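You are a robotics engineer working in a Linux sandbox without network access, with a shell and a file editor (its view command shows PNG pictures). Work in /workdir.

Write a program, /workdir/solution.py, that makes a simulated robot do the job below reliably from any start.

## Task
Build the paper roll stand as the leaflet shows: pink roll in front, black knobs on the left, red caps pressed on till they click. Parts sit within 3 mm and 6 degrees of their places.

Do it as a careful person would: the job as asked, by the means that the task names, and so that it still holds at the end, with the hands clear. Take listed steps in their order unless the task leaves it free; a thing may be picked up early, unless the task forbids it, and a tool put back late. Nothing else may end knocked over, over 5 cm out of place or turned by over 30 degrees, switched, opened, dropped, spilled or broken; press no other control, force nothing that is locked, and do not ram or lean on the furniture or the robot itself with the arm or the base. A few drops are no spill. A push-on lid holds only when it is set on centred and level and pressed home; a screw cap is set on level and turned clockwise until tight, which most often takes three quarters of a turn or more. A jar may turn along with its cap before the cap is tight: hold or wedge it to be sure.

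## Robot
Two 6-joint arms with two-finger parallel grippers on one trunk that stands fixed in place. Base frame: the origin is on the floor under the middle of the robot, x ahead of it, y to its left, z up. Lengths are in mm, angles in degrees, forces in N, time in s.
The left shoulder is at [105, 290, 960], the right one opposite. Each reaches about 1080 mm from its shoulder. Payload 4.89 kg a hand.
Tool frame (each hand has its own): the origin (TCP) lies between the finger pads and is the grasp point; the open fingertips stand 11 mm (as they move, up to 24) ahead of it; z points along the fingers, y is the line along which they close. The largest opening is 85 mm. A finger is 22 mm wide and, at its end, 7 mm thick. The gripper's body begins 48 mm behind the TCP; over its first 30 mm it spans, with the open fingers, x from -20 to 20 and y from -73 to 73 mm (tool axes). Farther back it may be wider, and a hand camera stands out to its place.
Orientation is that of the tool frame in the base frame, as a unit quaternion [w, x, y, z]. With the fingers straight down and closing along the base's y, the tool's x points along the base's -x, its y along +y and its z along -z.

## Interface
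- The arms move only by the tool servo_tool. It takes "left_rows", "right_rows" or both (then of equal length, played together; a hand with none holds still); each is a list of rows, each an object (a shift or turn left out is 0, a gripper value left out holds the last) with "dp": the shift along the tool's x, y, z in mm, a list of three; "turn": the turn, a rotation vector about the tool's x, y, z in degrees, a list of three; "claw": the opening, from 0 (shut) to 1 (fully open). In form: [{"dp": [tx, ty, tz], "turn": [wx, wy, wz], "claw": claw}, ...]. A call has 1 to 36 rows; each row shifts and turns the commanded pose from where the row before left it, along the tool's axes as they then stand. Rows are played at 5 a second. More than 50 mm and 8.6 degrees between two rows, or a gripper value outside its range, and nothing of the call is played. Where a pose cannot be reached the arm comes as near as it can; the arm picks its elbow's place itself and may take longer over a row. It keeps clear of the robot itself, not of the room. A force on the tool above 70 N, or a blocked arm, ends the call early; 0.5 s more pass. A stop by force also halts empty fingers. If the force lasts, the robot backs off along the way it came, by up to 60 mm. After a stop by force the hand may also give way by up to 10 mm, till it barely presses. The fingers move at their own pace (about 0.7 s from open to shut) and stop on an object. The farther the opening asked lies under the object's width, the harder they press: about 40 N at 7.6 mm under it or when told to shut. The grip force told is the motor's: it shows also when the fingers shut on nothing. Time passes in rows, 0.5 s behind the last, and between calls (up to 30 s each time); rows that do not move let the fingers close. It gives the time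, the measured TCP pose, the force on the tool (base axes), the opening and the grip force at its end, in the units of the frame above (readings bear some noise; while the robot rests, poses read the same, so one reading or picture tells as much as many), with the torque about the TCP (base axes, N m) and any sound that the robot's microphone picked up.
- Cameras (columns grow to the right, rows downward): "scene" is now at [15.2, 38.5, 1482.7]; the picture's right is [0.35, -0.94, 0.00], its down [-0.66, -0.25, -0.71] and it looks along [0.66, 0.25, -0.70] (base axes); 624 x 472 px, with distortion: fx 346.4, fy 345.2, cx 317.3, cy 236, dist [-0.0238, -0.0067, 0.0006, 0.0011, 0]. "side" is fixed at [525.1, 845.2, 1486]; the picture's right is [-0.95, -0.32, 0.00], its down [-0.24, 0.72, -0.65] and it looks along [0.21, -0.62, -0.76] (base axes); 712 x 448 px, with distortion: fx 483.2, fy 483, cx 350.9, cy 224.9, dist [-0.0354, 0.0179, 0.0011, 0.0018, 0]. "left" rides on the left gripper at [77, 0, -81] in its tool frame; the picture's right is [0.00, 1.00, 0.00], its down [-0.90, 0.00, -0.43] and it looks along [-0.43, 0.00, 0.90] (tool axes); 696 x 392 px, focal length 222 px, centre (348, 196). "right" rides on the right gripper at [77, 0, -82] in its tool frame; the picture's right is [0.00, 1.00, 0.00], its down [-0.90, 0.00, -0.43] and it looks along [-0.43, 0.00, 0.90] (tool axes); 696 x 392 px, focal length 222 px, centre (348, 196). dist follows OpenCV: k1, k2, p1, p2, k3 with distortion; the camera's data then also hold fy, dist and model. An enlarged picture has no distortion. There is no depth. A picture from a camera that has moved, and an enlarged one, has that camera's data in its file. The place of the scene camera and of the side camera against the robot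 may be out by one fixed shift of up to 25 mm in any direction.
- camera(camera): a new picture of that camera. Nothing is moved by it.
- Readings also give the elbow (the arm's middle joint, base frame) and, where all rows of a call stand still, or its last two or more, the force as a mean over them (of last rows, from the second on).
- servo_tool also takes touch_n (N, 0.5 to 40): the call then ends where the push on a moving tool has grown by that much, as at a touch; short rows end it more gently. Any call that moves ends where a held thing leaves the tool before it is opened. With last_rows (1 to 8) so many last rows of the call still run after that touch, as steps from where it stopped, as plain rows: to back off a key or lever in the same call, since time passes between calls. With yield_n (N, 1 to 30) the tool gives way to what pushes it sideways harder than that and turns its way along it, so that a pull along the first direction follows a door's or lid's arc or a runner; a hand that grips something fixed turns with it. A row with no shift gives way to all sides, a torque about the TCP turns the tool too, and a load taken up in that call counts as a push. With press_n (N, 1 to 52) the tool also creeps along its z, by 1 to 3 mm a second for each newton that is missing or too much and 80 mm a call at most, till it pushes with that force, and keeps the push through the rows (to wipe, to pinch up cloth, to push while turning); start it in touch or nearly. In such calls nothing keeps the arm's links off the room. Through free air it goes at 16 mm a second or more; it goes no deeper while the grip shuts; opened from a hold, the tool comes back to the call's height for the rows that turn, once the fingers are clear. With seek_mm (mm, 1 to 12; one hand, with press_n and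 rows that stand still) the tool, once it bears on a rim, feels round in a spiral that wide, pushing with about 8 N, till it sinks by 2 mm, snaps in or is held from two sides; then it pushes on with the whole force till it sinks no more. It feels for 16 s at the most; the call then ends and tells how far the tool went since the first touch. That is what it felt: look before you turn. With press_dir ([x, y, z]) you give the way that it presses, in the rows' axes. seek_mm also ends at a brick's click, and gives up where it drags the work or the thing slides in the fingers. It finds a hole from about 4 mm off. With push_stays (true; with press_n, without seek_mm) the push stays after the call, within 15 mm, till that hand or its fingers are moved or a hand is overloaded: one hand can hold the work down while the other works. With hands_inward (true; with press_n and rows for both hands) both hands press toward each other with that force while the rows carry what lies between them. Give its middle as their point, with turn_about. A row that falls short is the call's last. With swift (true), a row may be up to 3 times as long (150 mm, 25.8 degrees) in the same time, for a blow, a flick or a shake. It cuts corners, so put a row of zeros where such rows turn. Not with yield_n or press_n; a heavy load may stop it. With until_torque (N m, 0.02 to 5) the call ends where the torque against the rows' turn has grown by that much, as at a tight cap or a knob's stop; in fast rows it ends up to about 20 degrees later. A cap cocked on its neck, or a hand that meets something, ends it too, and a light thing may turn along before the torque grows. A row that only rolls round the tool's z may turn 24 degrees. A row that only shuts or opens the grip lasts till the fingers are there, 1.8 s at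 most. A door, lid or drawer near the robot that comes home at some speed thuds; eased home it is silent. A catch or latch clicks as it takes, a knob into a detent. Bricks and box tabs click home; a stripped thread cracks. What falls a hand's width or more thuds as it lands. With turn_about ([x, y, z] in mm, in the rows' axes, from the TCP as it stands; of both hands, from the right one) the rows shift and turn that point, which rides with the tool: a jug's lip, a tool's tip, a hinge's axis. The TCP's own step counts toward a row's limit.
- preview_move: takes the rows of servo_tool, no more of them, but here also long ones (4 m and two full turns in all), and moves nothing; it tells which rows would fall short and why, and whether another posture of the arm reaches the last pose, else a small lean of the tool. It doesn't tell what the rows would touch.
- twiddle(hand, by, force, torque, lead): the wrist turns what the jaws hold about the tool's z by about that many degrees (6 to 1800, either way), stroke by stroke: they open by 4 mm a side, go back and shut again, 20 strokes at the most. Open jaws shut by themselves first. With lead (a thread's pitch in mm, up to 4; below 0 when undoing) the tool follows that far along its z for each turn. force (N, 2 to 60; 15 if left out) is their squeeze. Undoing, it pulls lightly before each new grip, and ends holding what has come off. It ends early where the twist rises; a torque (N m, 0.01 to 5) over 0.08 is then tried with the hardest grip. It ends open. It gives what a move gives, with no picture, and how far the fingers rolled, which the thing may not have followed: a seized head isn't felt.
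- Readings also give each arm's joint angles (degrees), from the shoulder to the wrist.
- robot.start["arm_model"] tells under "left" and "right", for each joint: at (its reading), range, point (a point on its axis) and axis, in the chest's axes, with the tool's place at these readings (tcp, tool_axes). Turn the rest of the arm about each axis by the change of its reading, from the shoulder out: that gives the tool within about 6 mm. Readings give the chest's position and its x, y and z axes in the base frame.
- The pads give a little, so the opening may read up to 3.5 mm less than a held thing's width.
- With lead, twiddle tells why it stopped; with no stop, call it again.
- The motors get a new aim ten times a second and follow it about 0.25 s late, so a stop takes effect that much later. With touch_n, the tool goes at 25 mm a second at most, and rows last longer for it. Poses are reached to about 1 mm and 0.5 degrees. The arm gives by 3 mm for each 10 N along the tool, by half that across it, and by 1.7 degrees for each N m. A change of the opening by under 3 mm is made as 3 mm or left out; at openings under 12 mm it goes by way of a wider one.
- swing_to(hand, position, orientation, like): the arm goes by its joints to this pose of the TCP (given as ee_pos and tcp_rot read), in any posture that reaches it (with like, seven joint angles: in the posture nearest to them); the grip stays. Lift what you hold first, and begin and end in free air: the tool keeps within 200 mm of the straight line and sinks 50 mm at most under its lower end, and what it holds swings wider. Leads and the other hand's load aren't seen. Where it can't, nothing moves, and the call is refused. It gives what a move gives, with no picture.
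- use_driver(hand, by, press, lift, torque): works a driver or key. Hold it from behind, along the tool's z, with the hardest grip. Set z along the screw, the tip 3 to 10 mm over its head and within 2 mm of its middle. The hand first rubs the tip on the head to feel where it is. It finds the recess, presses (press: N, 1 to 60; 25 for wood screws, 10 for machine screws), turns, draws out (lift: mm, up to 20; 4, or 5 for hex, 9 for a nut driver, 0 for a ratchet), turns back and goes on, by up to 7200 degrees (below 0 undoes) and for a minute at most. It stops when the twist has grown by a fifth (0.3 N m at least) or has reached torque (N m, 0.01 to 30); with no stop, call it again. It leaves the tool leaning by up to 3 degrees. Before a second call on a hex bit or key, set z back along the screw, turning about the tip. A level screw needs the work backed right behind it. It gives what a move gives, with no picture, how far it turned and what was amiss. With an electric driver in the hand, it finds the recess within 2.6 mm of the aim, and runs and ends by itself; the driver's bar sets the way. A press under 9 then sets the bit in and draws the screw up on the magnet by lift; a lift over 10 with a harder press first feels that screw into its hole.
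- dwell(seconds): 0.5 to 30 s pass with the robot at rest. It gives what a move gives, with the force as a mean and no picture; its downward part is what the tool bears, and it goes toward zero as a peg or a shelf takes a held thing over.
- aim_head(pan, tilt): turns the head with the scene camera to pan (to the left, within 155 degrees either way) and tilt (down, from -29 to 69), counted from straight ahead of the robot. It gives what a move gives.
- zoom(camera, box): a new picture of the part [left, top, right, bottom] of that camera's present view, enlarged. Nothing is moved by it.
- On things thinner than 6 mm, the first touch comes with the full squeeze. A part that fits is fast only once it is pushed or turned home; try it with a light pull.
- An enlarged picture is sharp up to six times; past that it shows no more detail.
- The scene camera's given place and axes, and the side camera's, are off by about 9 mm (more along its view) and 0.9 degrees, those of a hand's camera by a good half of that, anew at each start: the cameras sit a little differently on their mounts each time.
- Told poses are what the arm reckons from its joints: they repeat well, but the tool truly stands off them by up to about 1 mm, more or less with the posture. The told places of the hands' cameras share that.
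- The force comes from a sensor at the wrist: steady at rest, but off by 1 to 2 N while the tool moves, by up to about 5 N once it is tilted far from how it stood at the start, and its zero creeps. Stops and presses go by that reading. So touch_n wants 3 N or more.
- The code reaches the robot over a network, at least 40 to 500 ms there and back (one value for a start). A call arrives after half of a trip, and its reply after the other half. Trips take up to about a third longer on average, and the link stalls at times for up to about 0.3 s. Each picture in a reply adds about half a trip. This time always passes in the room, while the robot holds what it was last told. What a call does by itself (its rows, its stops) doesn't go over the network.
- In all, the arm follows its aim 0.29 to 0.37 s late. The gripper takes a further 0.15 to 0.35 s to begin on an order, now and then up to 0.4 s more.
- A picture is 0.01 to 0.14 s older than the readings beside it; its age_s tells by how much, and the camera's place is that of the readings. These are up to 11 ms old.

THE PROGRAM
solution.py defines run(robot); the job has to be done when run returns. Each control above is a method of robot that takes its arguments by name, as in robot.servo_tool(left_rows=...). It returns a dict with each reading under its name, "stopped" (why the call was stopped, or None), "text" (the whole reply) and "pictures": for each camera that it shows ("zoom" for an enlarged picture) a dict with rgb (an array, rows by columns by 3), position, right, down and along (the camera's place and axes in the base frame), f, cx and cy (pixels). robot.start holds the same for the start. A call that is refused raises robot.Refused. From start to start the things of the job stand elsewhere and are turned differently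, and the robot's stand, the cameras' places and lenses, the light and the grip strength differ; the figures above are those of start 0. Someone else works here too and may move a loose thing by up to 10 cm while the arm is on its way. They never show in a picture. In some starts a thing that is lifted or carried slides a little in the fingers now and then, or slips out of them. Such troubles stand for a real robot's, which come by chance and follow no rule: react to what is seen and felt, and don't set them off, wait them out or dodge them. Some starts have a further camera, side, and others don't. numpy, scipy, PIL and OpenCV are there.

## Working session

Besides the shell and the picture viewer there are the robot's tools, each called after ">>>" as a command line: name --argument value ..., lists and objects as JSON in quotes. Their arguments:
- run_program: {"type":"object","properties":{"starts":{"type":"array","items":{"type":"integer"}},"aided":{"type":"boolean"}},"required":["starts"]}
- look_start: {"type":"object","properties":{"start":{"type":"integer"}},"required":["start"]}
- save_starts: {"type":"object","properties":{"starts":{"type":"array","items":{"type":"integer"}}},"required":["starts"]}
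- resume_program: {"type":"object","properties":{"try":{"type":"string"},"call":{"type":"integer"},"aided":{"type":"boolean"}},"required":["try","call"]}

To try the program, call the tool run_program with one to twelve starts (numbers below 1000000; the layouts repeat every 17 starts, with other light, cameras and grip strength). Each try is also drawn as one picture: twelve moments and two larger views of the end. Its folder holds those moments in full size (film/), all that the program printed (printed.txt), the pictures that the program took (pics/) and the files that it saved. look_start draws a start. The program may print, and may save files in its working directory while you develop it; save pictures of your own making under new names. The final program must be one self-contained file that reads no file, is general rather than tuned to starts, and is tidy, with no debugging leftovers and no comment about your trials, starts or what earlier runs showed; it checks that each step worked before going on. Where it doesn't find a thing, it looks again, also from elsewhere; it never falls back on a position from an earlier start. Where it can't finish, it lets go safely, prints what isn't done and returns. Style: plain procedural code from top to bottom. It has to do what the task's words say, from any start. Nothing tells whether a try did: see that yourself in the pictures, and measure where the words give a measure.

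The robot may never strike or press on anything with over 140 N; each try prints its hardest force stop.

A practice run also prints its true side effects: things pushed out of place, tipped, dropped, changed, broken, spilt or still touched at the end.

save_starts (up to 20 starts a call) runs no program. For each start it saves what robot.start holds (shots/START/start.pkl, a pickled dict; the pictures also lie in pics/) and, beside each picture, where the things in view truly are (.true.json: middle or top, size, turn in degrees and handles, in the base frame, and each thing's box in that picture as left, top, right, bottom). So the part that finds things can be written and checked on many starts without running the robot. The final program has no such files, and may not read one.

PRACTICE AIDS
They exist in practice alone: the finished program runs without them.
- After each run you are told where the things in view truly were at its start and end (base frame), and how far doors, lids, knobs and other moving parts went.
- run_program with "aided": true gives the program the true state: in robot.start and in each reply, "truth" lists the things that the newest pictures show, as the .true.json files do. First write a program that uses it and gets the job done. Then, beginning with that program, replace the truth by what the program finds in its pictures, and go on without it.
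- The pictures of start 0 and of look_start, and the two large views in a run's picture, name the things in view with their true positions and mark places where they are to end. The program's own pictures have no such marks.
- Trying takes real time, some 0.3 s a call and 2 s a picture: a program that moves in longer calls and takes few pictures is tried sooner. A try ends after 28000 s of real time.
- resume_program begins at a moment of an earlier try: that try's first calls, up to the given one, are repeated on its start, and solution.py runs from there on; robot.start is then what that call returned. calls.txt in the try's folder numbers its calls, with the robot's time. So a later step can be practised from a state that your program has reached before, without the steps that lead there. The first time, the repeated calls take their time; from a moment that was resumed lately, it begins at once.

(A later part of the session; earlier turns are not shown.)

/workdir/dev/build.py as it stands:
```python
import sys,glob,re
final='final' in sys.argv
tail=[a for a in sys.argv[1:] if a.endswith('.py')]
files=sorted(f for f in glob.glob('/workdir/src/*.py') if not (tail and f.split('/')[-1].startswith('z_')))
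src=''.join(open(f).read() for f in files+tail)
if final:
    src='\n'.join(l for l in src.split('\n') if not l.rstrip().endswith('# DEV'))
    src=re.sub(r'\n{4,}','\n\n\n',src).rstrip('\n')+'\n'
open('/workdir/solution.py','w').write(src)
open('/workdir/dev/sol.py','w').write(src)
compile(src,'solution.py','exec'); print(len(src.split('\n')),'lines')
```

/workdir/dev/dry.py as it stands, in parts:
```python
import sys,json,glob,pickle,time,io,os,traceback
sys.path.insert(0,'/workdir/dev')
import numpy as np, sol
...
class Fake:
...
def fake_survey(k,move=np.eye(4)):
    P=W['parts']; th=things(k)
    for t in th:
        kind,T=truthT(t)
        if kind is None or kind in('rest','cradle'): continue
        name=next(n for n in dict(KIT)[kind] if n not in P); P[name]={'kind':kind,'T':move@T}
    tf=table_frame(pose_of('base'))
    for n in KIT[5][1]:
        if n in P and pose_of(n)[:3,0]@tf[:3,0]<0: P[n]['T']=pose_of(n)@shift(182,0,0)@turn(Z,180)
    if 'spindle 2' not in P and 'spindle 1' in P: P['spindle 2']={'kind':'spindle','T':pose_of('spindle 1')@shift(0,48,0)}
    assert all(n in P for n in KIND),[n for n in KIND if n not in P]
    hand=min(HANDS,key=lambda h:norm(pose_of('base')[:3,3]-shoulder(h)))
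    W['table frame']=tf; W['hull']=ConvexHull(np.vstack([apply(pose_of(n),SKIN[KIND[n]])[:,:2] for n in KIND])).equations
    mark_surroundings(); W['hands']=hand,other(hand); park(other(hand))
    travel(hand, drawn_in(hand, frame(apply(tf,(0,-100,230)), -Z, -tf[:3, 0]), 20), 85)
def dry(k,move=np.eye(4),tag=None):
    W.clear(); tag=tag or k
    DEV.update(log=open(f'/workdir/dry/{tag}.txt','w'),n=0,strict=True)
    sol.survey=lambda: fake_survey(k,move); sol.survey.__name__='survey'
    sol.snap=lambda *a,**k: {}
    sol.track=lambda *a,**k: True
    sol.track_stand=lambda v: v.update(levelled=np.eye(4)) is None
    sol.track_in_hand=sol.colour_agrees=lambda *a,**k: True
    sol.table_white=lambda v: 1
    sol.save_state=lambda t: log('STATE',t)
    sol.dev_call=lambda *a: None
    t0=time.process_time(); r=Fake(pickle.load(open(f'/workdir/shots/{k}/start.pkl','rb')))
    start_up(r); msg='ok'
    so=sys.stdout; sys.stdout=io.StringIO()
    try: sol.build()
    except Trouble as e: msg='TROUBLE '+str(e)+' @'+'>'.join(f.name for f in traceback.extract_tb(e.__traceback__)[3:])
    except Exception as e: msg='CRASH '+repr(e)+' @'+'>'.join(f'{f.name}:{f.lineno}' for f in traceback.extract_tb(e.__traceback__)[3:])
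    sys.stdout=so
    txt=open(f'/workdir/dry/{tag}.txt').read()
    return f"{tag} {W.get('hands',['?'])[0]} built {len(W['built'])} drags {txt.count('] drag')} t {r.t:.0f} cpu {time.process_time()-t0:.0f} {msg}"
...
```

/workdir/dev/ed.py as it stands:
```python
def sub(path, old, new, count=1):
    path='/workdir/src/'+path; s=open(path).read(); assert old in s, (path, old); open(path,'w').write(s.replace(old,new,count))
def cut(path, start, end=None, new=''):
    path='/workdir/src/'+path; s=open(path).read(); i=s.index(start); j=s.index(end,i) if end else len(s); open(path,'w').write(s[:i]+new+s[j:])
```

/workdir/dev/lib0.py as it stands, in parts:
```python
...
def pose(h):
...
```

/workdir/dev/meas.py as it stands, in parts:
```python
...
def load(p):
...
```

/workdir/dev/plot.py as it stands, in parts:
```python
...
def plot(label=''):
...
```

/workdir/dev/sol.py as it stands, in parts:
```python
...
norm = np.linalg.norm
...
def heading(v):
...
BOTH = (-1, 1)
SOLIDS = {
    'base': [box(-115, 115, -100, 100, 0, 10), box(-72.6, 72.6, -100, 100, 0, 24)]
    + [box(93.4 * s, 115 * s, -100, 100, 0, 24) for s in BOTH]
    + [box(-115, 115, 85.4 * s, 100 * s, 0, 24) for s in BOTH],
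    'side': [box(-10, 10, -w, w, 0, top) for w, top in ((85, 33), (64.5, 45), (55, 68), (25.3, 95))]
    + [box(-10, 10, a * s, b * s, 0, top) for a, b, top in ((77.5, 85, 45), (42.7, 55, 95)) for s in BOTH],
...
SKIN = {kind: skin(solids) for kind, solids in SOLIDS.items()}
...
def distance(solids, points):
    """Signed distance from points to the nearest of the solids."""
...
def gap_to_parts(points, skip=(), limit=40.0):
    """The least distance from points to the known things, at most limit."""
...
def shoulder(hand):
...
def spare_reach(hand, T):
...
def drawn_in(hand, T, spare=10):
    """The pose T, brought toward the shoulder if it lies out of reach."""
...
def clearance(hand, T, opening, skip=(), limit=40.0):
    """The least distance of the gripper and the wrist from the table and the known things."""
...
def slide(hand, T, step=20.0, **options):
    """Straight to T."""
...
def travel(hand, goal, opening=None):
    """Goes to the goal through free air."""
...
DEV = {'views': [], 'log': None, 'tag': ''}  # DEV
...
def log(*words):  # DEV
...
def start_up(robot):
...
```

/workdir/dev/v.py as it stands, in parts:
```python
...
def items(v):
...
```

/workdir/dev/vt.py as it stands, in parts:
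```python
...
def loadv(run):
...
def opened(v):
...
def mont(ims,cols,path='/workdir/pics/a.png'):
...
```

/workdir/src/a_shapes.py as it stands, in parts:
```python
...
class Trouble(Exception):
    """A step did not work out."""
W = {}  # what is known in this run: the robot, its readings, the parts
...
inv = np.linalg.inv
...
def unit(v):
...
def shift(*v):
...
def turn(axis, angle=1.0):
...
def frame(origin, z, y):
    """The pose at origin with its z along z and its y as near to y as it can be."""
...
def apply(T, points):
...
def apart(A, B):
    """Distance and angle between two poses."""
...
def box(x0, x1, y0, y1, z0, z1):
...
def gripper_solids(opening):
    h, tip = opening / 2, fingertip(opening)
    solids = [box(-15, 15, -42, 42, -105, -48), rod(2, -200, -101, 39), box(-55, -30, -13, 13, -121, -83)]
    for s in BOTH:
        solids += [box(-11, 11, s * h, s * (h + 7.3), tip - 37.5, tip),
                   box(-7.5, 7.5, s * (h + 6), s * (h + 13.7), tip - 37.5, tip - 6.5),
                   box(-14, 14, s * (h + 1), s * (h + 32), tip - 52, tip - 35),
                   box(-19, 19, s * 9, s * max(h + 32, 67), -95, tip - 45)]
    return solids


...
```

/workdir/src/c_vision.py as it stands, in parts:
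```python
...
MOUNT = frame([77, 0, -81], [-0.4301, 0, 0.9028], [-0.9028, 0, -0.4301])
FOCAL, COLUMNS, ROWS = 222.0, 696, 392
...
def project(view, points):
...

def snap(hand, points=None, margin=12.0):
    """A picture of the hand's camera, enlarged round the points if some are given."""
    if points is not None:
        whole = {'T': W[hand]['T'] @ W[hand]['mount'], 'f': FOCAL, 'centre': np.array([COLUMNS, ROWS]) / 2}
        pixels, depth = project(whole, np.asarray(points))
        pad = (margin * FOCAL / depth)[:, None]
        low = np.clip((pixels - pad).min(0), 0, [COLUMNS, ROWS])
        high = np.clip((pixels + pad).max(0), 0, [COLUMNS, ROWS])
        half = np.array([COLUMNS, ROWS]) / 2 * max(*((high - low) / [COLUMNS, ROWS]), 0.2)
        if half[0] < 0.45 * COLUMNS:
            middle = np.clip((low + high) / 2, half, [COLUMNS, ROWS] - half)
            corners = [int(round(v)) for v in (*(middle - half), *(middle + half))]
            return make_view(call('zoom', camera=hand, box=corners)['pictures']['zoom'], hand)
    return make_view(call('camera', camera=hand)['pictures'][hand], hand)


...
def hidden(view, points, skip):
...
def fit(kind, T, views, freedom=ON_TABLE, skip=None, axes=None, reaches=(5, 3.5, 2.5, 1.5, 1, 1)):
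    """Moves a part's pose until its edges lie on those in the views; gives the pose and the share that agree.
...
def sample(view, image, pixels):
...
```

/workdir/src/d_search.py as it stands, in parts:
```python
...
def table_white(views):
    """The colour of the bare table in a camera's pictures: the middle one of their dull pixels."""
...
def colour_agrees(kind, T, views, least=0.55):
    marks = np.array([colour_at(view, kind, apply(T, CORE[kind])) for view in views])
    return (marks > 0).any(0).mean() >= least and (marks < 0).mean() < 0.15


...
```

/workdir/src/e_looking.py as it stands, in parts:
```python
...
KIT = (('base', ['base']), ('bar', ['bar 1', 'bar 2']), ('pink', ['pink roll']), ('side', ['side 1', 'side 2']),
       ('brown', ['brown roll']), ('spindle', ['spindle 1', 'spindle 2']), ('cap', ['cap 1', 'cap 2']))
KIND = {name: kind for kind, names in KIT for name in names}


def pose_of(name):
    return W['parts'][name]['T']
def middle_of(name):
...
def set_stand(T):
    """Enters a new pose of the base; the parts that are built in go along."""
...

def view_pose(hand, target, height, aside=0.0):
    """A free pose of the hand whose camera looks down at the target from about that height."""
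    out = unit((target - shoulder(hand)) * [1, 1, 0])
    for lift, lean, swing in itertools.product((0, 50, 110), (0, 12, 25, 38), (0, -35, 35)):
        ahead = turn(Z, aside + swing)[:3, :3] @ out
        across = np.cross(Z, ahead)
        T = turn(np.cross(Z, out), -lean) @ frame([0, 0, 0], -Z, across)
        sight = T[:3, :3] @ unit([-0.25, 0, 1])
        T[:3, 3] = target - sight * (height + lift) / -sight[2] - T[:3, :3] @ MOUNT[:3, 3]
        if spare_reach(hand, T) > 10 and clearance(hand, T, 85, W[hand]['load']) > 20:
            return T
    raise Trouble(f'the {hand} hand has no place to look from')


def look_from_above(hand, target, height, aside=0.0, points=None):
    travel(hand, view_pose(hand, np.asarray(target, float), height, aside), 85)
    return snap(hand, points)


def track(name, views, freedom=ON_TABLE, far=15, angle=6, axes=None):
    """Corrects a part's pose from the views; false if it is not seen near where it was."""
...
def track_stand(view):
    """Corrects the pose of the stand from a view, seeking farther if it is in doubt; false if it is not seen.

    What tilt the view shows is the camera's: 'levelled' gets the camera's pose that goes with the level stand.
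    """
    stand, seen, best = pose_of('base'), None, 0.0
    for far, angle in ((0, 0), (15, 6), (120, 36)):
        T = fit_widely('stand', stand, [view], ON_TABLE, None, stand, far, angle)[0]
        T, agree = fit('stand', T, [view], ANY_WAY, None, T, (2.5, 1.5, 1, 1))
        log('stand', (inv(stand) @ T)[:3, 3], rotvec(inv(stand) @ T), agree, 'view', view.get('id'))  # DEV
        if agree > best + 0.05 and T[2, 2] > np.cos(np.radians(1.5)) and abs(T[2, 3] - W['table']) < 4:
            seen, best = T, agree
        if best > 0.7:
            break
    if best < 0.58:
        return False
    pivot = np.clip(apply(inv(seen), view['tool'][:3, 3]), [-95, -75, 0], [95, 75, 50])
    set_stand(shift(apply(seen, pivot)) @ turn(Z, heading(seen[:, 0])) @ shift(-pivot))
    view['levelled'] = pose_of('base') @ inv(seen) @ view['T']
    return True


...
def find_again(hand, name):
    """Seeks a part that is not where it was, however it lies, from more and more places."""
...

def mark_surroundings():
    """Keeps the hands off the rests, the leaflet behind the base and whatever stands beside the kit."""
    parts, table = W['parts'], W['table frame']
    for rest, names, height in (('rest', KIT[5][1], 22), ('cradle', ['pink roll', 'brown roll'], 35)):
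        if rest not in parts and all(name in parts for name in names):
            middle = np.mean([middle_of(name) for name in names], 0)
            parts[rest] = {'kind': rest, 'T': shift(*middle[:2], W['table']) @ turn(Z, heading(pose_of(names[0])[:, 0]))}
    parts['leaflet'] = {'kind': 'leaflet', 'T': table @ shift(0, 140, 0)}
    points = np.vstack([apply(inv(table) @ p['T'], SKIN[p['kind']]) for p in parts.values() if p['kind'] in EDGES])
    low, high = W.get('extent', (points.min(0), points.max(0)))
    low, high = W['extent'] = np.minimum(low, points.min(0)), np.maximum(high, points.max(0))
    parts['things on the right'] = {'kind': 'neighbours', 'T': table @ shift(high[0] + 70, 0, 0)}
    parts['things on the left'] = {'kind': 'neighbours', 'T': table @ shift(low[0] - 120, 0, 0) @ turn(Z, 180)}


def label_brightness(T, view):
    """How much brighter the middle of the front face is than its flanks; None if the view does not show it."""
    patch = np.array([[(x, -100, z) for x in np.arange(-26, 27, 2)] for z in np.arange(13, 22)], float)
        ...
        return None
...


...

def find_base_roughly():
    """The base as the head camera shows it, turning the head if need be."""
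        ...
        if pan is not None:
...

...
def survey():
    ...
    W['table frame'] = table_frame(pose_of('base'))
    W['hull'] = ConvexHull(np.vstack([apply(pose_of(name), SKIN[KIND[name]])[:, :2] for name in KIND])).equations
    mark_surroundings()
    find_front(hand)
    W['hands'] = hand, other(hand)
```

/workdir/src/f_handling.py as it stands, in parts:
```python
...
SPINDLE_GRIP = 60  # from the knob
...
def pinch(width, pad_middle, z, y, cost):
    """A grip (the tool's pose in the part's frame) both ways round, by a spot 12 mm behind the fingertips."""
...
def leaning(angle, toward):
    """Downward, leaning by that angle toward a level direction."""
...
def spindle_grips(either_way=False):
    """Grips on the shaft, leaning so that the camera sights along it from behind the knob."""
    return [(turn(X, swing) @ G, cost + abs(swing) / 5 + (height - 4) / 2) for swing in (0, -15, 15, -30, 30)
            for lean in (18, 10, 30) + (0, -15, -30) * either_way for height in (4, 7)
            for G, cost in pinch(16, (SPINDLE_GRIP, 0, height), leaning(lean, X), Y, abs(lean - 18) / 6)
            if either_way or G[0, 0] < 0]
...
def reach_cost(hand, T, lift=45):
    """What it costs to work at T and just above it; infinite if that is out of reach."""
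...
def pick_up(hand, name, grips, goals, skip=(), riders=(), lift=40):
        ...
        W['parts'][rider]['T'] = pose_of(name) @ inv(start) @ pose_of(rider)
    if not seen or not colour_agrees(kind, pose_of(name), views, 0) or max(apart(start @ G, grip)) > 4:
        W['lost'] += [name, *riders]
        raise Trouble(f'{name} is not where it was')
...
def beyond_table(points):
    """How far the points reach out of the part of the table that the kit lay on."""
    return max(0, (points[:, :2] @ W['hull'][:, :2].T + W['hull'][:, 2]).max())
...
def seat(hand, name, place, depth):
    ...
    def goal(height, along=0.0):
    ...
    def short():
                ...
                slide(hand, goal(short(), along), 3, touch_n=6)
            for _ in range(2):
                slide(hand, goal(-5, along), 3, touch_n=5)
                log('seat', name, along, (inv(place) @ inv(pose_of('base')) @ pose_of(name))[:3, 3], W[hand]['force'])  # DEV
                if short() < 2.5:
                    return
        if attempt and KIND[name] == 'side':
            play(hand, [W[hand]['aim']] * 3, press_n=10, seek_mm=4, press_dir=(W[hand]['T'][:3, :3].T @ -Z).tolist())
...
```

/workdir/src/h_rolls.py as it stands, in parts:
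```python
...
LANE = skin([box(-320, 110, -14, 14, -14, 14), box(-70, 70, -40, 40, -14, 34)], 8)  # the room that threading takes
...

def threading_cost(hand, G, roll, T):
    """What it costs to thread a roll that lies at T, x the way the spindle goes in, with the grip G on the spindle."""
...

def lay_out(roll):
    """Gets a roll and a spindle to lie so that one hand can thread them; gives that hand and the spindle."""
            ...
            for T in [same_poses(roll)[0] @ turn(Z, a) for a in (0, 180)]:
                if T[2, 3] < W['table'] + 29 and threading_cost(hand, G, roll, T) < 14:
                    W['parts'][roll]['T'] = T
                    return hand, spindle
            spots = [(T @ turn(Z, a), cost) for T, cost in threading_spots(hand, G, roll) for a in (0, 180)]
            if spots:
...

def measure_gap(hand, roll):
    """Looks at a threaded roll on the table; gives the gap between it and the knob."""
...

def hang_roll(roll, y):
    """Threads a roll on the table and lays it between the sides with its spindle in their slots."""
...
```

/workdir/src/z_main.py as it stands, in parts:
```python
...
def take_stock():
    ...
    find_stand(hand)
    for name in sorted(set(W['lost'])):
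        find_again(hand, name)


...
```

```bash
cd /workdir; cat > /tmp/e2.py <<'EOF'
import sys; sys.path.insert(0,'/workdir/dev')
from ed import *
sub('a_shapes.py', "box(-15, 15, -42, 42, -105, -48)", "box(-15, 15, -42, 42, -105, -52)")
sub('f_handling.py', """cost + abs(swing) / 5 + (height - 4) / 2) for swing in (0, -15, 15, -30, 30)
            for lean in (18, 10, 30) + (0, -15, -30) * either_way for height in (4, 7)
            for G, cost in pinch(16, (SPINDLE_GRIP, 0, height), leaning(lean, X), Y, abs(lean - 18) / 6)""",
"""cost + abs(swing) / 5 + (height - 4) / 2) for swing in (0, -15, 15, -30, 30)
            for lean in (23, 19, 30) + (0, -15, -30) * either_way for height in (4, 7)
            for G, cost in pinch(16, (SPINDLE_GRIP, 0, height), leaning(lean, X), Y, abs(lean - 23) / 6)""")
sub('d_search.py', "(marks < 0).mean() < 0.15", "(marks < 0).mean() < 0.13")
sub('f_handling.py', """    if not seen or not colour_agrees(kind, pose_of(name), views, 0) or max(apart(start @ G, grip)) > 4:
""", """    moved = max(apart(start @ G, grip)) > (2.5 if kind == 'bar' else 6)
    if moved or not seen or not colour_agrees(kind, pose_of(name), views, 0):
""")
sub('f_handling.py', """            for _ in range(2):
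                slide(hand, goal(-5, along), 3, touch_n=5)
""", """            for force in (5, 12):
                slide(hand, goal(-5, along), 3, touch_n=force)
""")
sub('f_handling.py', """                if short() < 2.5:
                    return
        if attempt and""", """                if short() < (6 if 'roll' in name else 2.5):
                    return
        if attempt and""")
# the camera as planned
sub('c_vision.py', """def snap(hand, points=None, margin=12.0):""", '''def planned_view(hand, tool):
    """The geometry of the whole picture that the hand's camera would take with the tool at that pose."""
    size = np.array([COLUMNS, ROWS])
    return {'T': tool @ W[hand]['mount'], 'f': FOCAL, 'centre': size / 2, 'size': size, 'hand': hand, 'tool': tool,
            'opening': 85}


def snap(hand, points=None, margin=12.0):''')
sub('c_vision.py', """        whole = {'T': W[hand]['T'] @ W[hand]['mount'], 'f': FOCAL, 'centre': np.array([COLUMNS, ROWS]) / 2}
        pixels, depth = project(whole, np.asarray(points))
""", """        pixels, depth = project(planned_view(hand, W[hand]['T']), np.asarray(points))
""")
cut('e_looking.py', "def view_pose(", "def look_from_above", '''def looking_down(hand, target, lean, swing):
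    """The tool pointing down, leaning out toward the target and swung about its own axis."""
    out = unit((target - shoulder(hand)) * [1, 1, 0])
    return turn(np.cross(Z, out), -lean) @ turn(Z, swing) @ frame([0, 0, 0], -Z, np.cross(Z, out))


def view_pose(hand, target, height, aside=0.0):
    """A free pose of the hand whose camera looks down at the target from about that height."""
    for lift, lean, swing in itertools.product((0, 50, 110), (0, 12, 25, 38), (0, -35, 35)):
        T = looking_down(hand, target, lean, aside + swing)
        sight = T[:3, :3] @ unit([-0.25, 0, 1])
        T[:3, 3] = target - sight * (height + lift) / -sight[2] - T[:3, :3] @ MOUNT[:3, 3]
        if spare_reach(hand, T) > 10 and clearance(hand, T, 85, W[hand]['load']) > 20:
            return T
    raise Trouble(f'the {hand} hand has no place to look from')


''')
cut('e_looking.py', "def label_brightness(", "def find_base_roughly", '''def label_pose(hand, T, height):
    """A free pose of the hand whose camera sees the front face of a base at T; None if there is none."""
    face = apply(T, FACE.reshape(-1, 3)[::8])
    out = unit((face.mean(0) - shoulder(hand)) * [1, 1, 0])
    for slope, back, lean, swing in itertools.product((0.7, 0.45), (40, 120, 200), (0, 15, 30), (0, -45, 45, -90, 90)):
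        tool = looking_down(hand, face.mean(0), lean, swing)
        tool[:3, 3] = face.mean(0) + height * (Z - slope * T[:3, 1]) - back * out - tool[:3, :3] @ MOUNT[:3, 3]
        if (unit(apply(tool, MOUNT[:3, 3]) - face.mean(0)) @ -T[:3, 1] > 0.3 and spare_reach(hand, tool) > 10
                and hidden(planned_view(hand, tool), face, ['base']).mean() < 0.05 and clearance(hand, tool, 85) > 20):
            return tool
    return None


def label_brightness(hand, T, height):
    """How much brighter the middle of the front face of a base at T is than its flanks; None if it cannot be seen."""
    tool = label_pose(hand, T, height)
    if tool is None:
        return None
    travel(hand, tool, 85)
    view = snap(hand, apply(T, FACE.reshape(-1, 3)))
    blue = sample(view, view['image'], project(view, apply(T, FACE))[0])[..., 2] / W[hand]['white'][2]
    log('label', np.percentile(blue[0], 70), np.median(blue[1]), np.median(blue[2]), 'view', view.get('id'))  # DEV
    return np.percentile(blue[0], 70) - min(np.median(blue[1]), np.median(blue[2]))


def find_front(hand):
    """Turns the base's frame so that the face with the label is its front."""
    faces = sorted((pose_of('base') @ turn(Z, a) for a in (0, 180)), key=lambda T: T[:3, 1] @ (shoulder(hand) - T[:3, 3]))
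    for height in (230, 290, 190):
        blank = []
        for k, T in enumerate(faces):
            mark = label_brightness(hand, T, height) if T[:3, 1] @ W['table frame'][:3, 1] > -0.85 else None
            if mark is not None and mark > 0.15:
                return set_stand(T)
            blank += [k] * int(mark is not None and mark < 0.07)
        if len(blank) == 1:
            return set_stand(faces[1 - blank[0]])
    raise Trouble('the label on the base was not found')


''')
sub('e_looking.py', "KIND = {name: kind for kind, names in KIT for name in names}\n", """KIND = {name: kind for kind, names in KIT for name in names}
FACE = np.array([[(middle + x, -100, z) for x in range(-26, 27, 2) for z in range(13, 22)]  # the label and its flanks
                 for middle in (0, -66, 66)], float)
""")
sub('e_looking.py', """    view['levelled'] = pose_of""", """    set_table((W['table'] + pose_of('base')[2, 3]) / 2)
    view['levelled'] = pose_of""")
sub('e_looking.py', """def looking_down(""", '''def set_table(height):
    """Enters a better height of the table; what lies loose on it goes along."""
    change = shift(0, 0, height - W['table'])
    for name in W['parts'].keys() - {'base', *W['built'], *W['left']['load'], *W['right']['load']}:
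        W['parts'][name]['T'] = change @ pose_of(name)
    W.update({'table': height, 'table frame': change @ W['table frame']})


def looking_down(''')
cut('h_rolls.py', "def measure_gap(", "def hang_roll", '''def find_knob(roll, views):
    """Finds the spindle that sticks in a roll; gives the gap between its knob and the roll, None if there is none."""
    spindle, fits = W['threaded'][roll], []
    for T, gap in itertools.product([pose_of(roll) @ turn(Z, a) for a in (0, 180)], range(2, 130, 6)):
        guess = T @ shift(-70 - gap, 0, -1.5)
        if colour_agrees('spindle', guess, views):
            freedom = np.eye(6)[[0, 4, 5] if gap > 50 else [0]]  # half way in, it can sit askew
            fits.append((*fit('spindle', guess, views, freedom, [spindle], T), T))
    found, agree, T = max(fits, key=lambda result: result[1], default=(None, 0, None))
    log('knob', len(fits), agree, *([(inv(T) @ found)[:3, 3]] if fits else []), 'view', views[0].get('id'))  # DEV
    if agree < 0.4:
        return None
    W['parts'][roll]['T'] = T
    W['parts'][spindle] = {'kind': 'spindle', 'T': found}
    return -70 - (inv(T) @ found)[0, 3]


def measure_gap(hand, roll):
    """Looks at a threaded roll on the table; gives the gap between it and the knob."""
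    spindle = W['threaded'][roll]
    views = [look_from_above(hand, apply(pose_of(roll), [-50, 0, 0]), 190)]
    entry = W['parts'].pop(spindle)
    gap = find_knob(roll, views) if track(roll, views, far=30, angle=15) else None
    if gap is None:
        W['parts'][spindle] = entry
        W['lost'] += [roll, spindle]
        raise Trouble(f'the {roll} with {spindle} is not where it was')
    return gap


''')
sub('z_main.py', """    for name in sorted(set(W['lost'])):
        find_again(hand, name)
""", """    for roll, spindle in list(W['threaded'].items()):
        if roll in W['lost']:
            W['parts'][spindle]['T'] = shift(0, 0, -200) @ pose_of(spindle)
            find_again(hand, roll)
            if find_knob(roll, [look_from_above(hand, middle_of(roll), 260, 90)]) is None:
                W['lost'].append(W['threaded'].pop(roll))
            else:
                W['lost'] = [name for name in W['lost'] if name != spindle]
    for name in sorted(set(W['lost'])):
        find_again(hand, name)
""")
s=open('/workdir/dev/dry.py').read()
s=s.replace("    sol.table_white=","    sol.find_knob=lambda roll,views: fake_knob(roll)\n    sol.table_white=")
s=s.replace("def dry(","""def fake_knob(roll):
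    W['parts'][W['threaded'][roll]]=e=sys._getframe(2).f_locals['entry']
    return -70-(inv(pose_of(roll))@e['T'])[0,3]
def dry(""")
s=s.replace("    travel(hand, drawn_in(hand, frame(apply(tf,(0,-100,230)), -Z, -tf[:3, 0]), 20), 85)","    travel(hand, drawn_in(hand, frame(apply(tf,(0,-100,230)), -Z, -tf[:3, 0]), 20), 85)\n    log('labelposes',[(round((pose_of('base')@turn(Z,a))[:3,1]@tf[:3,1],1),label_pose(hand,pose_of('base')@turn(Z,a),230) is not None) for a in (0,180)])")
open('/workdir/dev/dry.py','w').write(s)
EOF
python /tmp/e2.py && python dev/build.py && cat > /tmp/t2.py <<'EOF'
import sys; sys.path.insert(0,'/workdir/dev')
from vt import *
DEV['log']=sys.stdout
for run,ids,roll,sp in (('018_start39',[33,35],'pink roll','spindle 1'),):
  L=loadv(run)
  for i in ids:
    v=opened(L[i]); W['parts']={n:dict(p) for n,p in v['parts'].items()}; W['left']={'white':table_white([opened(x) for x in L[3:6]])}; W['threaded']={roll:sp}
    W['parts'].pop(sp); track(roll,[v]); print(find_knob(roll,[v]))
L=loadv('018_start38'); v=opened(L[28]); W['parts']={n:dict(p) for n,p in v['parts'].items()}
track('pink roll',[v],np.eye(6)[[1,2]],12,0,pose_of('pink roll'))
EOF
python /tmp/t2.py; OMP_NUM_THREADS=1 timeout 560 python dev/dry.py; grep -h labelposes dry/{0,2,9,11,12,16}.txt
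```

```text
1993 lines
[0|0] track pink roll [-0.66 -2.77  0.  ] [ 0.    0.   -0.08] 0.77 view 33
[0|0] knob 3 0.86 [-150.44   -0.61   -4.22] view 33
80.43729921247512
[0|0] track pink roll [-0.83 -0.22  0.  ] [ 0.    0.   -0.03] 0.96 view 35
[0|0] knob 3 0.84 [-150.3    -0.25   -5.41] view 35
80.30325100258423
[0|0] track pink roll [ 0.   -0.26  0.54] [0. 0. 0.] 0.74 view 28
0 left built 10 drags 0 t 503 cpu 15 ok
1 left built 10 drags 0 t 491 cpu 13 ok
2 left built 10 drags 3 t 589 cpu 24 ok
3 left built 10 drags 0 t 489 cpu 15 ok
4 left built 10 drags 0 t 493 cpu 15 ok
5 left built 10 drags 0 t 476 cpu 14 ok
6 left built 10 drags 0 t 477 cpu 15 ok
7 left built 10 drags 1 t 518 cpu 17 ok
8 left built 10 drags 0 t 484 cpu 15 ok
9 right built 10 drags 1 t 502 cpu 26 ok
10 left built 10 drags 1 t 523 cpu 16 ok
11 right built 4 drags 3 t 252 cpu 34 TROUBLE there is no room to thread the pink roll @hang_roll>lay_out
12 left built 10 drags 2 t 560 cpu 21 ok
13 left built 10 drags 0 t 480 cpu 14 ok
14 left built 10 drags 0 t 495 cpu 15 ok
15 left built 10 drags 0 t 482 cpu 14 ok
16 right built 10 drags 1 t 518 cpu 22 ok
[6|0] labelposes [(np.float64(1.0), True), (np.float64(-1.0), False)]
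[7|0] labelposes [(np.float64(0.0), True), (np.float64(-0.0), True)]
[6|0] labelposes [(np.float64(1.0), True), (np.float64(-1.0), False)]
[7|0] labelposes [(np.float64(0.0), True), (np.float64(-0.0), True)]
[6|0] labelposes [(np.float64(0.0), True), (np.float64(-0.0), True)]
[7|0] labelposes [(np.float64(1.0), True), (np.float64(-1.0), False)]
```

```bash
cd /workdir; cat dev/plot.py; grep -v "grip\|dragging\|closed\|lifted\|seat\|misf" dry/11.txt | cut -c1-150 | head -20
```

```text
import sys; sys.path.insert(0,'/workdir/dev')
import dry, sol
from sol import *
def plot(label=''):
    im=np.full((560,700,3),255,np.uint8); s=0.42
    c=W['table frame'][:2,3]*0.7
    def px(p): return np.c_[350-(p[:,1]-c[1])*s,300-(p[:,0]-c[0])*s].round().astype(np.int32)
    col={'base':(90,60,30),'side':(220,170,90),'bar':(30,60,200),'pink':(240,60,130),'brown':(170,110,40),'spindle':(90,90,90),'cap':(230,0,0)}
    for n,p in W['parts'].items():
        for sd in SOLIDS[p['kind']]:
            q=cv2.convexHull(px(apply(p['T'],skin([sd],20))))
            if p['kind'] in col: cv2.fillConvexPoly(im,q,col[p['kind']])
            else: cv2.polylines(im,[q],True,(170,170,170))
    cv2.polylines(im,[px(apply(pose_of('base'),[(-30,-103,0),(30,-103,0)]))],False,(0,200,0),3)
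    for h in HANDS:
        u=tuple(px(shoulder(h)[None])[0].tolist()); cv2.circle(im,u,8,(0,0,0),-1); cv2.circle(im,u,int(920*s),(0,150,0)); cv2.circle(im,u,int(360*s),(150,0,0))
    cv2.putText(im,str(label),(5,18),0,.5,(0,0,0)); return im
if __name__=='__main__':
    from vt import mont
    ims=[]
    for k in sys.argv[1:]:
        r=dry.dry(int(k)); print(r); ims.append(plot(r[:70]))
    mont(ims,2)
[7|0] labelposes [(np.float64(0.0), True), (np.float64(-0.0), True)]
[151|0] STATE frame
[207|0] STATE moved
[252|0] TROUBLE there is no room to thread the pink roll
```

```bash
cd /workdir; grep "\] drag" dry/11.txt | cut -c1-120; cat > /tmp/p.py <<'EOF'
import sys; sys.path.insert(0,'/workdir/dev')
from plot import *
from vt import mont
import pickle
ims=[]
W.clear(); DEV.update(log=open('/dev/null','w')); sol.dev_call=lambda *a:None
start_up(dry.Fake(pickle.load(open('/workdir/shots/11/start.pkl','rb')))); dry.fake_survey(11); ims.append(plot('start'))
print(dry.dry(11)); ims.append(plot('end')); mont(ims,2)
pickle.dump({k:v for k,v in W.items() if k!='robot'},open('/tmp/W11.pkl','wb'))
EOF
OMP_NUM_THREADS=1 python /tmp/p.py
```

```text
[152|0] drag [ 763. -521.] -45.0 -> [ 687.54 -487.97  740.  ] 0 grip [ -0.   -71.    58.34] [ 0.  0. -1.]
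[168|0] drag [ 687.54 -487.97] -45.0 -> [ 687.54 -487.97  740.  ] -60.0 grip [-0.   71.   50.69] [ 0.  0. -1.]
[191|0] drag [ 687.54 -487.97] -108.0 -> [ 667.54 -467.97  740.  ] 0 grip [-0.   71.   58.34] [ 0.  0. -1.]
11 right built 4 drags 3 t 252 cpu 33 TROUBLE there is no room to thread the pink roll @hang_roll>lay_out
```

View /workdir/pics/a.png

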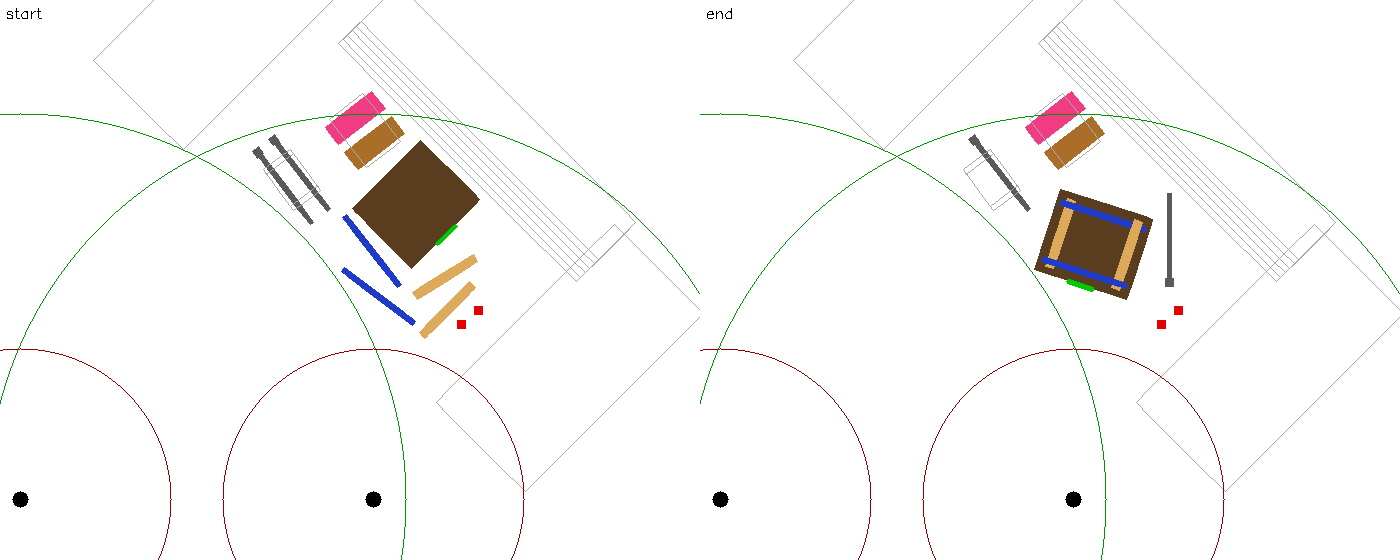

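```bash
cd /workdir; cat > /tmp/e3.py <<'EOF'
import sys; sys.path.insert(0,'/workdir/dev')
from ed import *
cut('h_rolls.py', "def threading_cost(", "def lay_out(", '''def threading_cost(hand, G, skip, T):
    """What it costs to thread a roll that lies at T, x the way the spindle goes in, with the grip G on the spindle."""
    reach = max(reach_cost(hand, T @ shift(x, 0, 0) @ G) for x in (-300, -130))
    if reach == np.inf or min(clearance(hand, T @ shift(x, 0, 0) @ G, 28, skip, 8) for x in (-300, -225, -150)) < 6:
        return np.inf
    gap = gap_to_parts(apply(T, LANE), skip, 30)
    return reach + beyond_table(apply(T, [(-210, 0, 0)])) / 12 + (30 - gap) / 8 if gap > 6 else np.inf


def threading_spots(hand, G, roll, spindle):
    """The best poses on the table to thread a roll at, with their costs."""
    table, spots, best = W['table frame'], [], []
    for x, y, yaw in itertools.product(range(-400, 401, 25), range(-250, 101, 15), range(0, 360, 15)):
        T = table @ shift(x, y, 26) @ turn(Z, yaw)
        if beyond_table(apply(T, [(-65, -30, 0), (-65, 30, 0), (65, -30, 0), (65, 30, 0)])) < 10:
            spots.append((np.hypot(x, y) / 200 + beyond_table(apply(T, [(-210, 0, 0)])) / 12, T))
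    for least, T in sorted(spots, key=lambda spot: spot[0]):
        if len(best) > 5 and least > best[5][1]:
            break
        line = apply(T, [(x, 0, -8) for x in range(-310, 101, 30)])
        if gap_to_parts(line, [roll, spindle], 20) == 20 and gap_to_parts(line[8:], [roll], 45) == 45:
            take = min(reach_cost(W['hands'][0], T @ frame((0, 0, 12), -Z, s * Y)) for s in BOTH)
            best.append((T, norm((T - table)[:2, 3]) / 200 + take + threading_cost(hand, G, [roll, spindle], T)))
            best.sort(key=lambda spot: spot[1])
    return [spot for spot in best[:6] if spot[1] < np.inf]


''')
sub('h_rolls.py', "gap_to_parts(line[8:], [roll], 45) == 45", "distance(SOLIDS['spindle'], apply(inv(pose_of(spindle)), line[8:])).min() > 55")
sub('h_rolls.py', """        if gap_to_parts(line, [roll, spindle], 20) == 20 and distance(SOLIDS['spindle'], apply(inv(pose_of(spindle)), line[8:])).min() > 55:
""", """        beside = distance(SOLIDS['spindle'], apply(inv(pose_of(spindle)), line[8:])).min()
        if beside > 55 and gap_to_parts(line, [roll, spindle], 20) == 20:
""")
sub('h_rolls.py', "threading_cost(hand, G, roll, T) < 14", "threading_cost(hand, G, [roll, spindle], T) < 14")
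sub('h_rolls.py', "threading_spots(hand, G, roll) for a", "threading_spots(hand, G, roll, spindle) for a")
sub('e_looking.py', """    W['hull'] = ConvexHull(np.vstack([apply(pose_of(name), SKIN[KIND[name]])[:, :2] for name in KIND])).equations
    mark_surroundings()
""", """    mark_surroundings()
""")
sub('e_looking.py', """    low, high = W.get('extent', (points.min(0), points.max(0)))
    low, high = W['extent'] = np.minimum(low, points.min(0)), np.maximum(high, points.max(0))
""", """    low, high = W['extent'] = points.min(0), points.max(0)
    W['hull'] = ConvexHull(apply(table, np.vstack([points, (low[0], 120, 0), (high[0], 120, 0)]))[:, :2]).equations
""")
sub('e_looking.py', """        if rest not in parts and all(name in parts for name in names):
            middle = np.mean([middle_of(name) for name in names], 0)
            parts[rest] = {'kind': rest, 'T': shift(*middle[:2], W['table']) @ turn(Z, heading(pose_of(names[0])[:, 0]))}
""", """        middle = np.mean([middle_of(name) for name in names], 0)
        parts[rest] = {'kind': rest, 'T': shift(*middle[:2], W['table']) @ turn(Z, heading(pose_of(names[0])[:, 0]))}
""")
sub('e_looking.py', "for rest, names, height in (('rest', KIT[5][1], 22), ('cradle', ['pink roll', 'brown roll'], 35)):", "for rest, names in (('rest', KIT[5][1]), ('cradle', ['pink roll', 'brown roll'])):")
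sub('f_handling.py', "out of the part of the table that the kit lay on", "out of the part of the table between the kit and the leaflet")
EOF
python /tmp/e3.py && python dev/build.py && OMP_NUM_THREADS=1 timeout 560 python dev/dry.py
```

```text
1993 lines
0 left built 10 drags 0 t 503 cpu 14 ok
1 left built 10 drags 0 t 497 cpu 12 ok
2 left built 10 drags 3 t 578 cpu 22 ok
3 left built 10 drags 0 t 489 cpu 15 ok
4 left built 10 drags 0 t 493 cpu 16 ok
5 left built 10 drags 0 t 476 cpu 14 ok
6 left built 10 drags 0 t 480 cpu 16 ok
7 left built 10 drags 1 t 518 cpu 16 ok
8 left built 10 drags 0 t 483 cpu 14 ok
9 right built 10 drags 1 t 518 cpu 24 ok
10 left built 10 drags 1 t 523 cpu 17 ok
11 right built 10 drags 3 t 579 cpu 22 ok
12 left built 10 drags 2 t 552 cpu 19 ok
13 left built 10 drags 0 t 489 cpu 14 ok
14 left built 10 drags 0 t 495 cpu 16 ok
15 left built 10 drags 0 t 482 cpu 13 ok
16 right built 10 drags 1 t 518 cpu 23 ok
```

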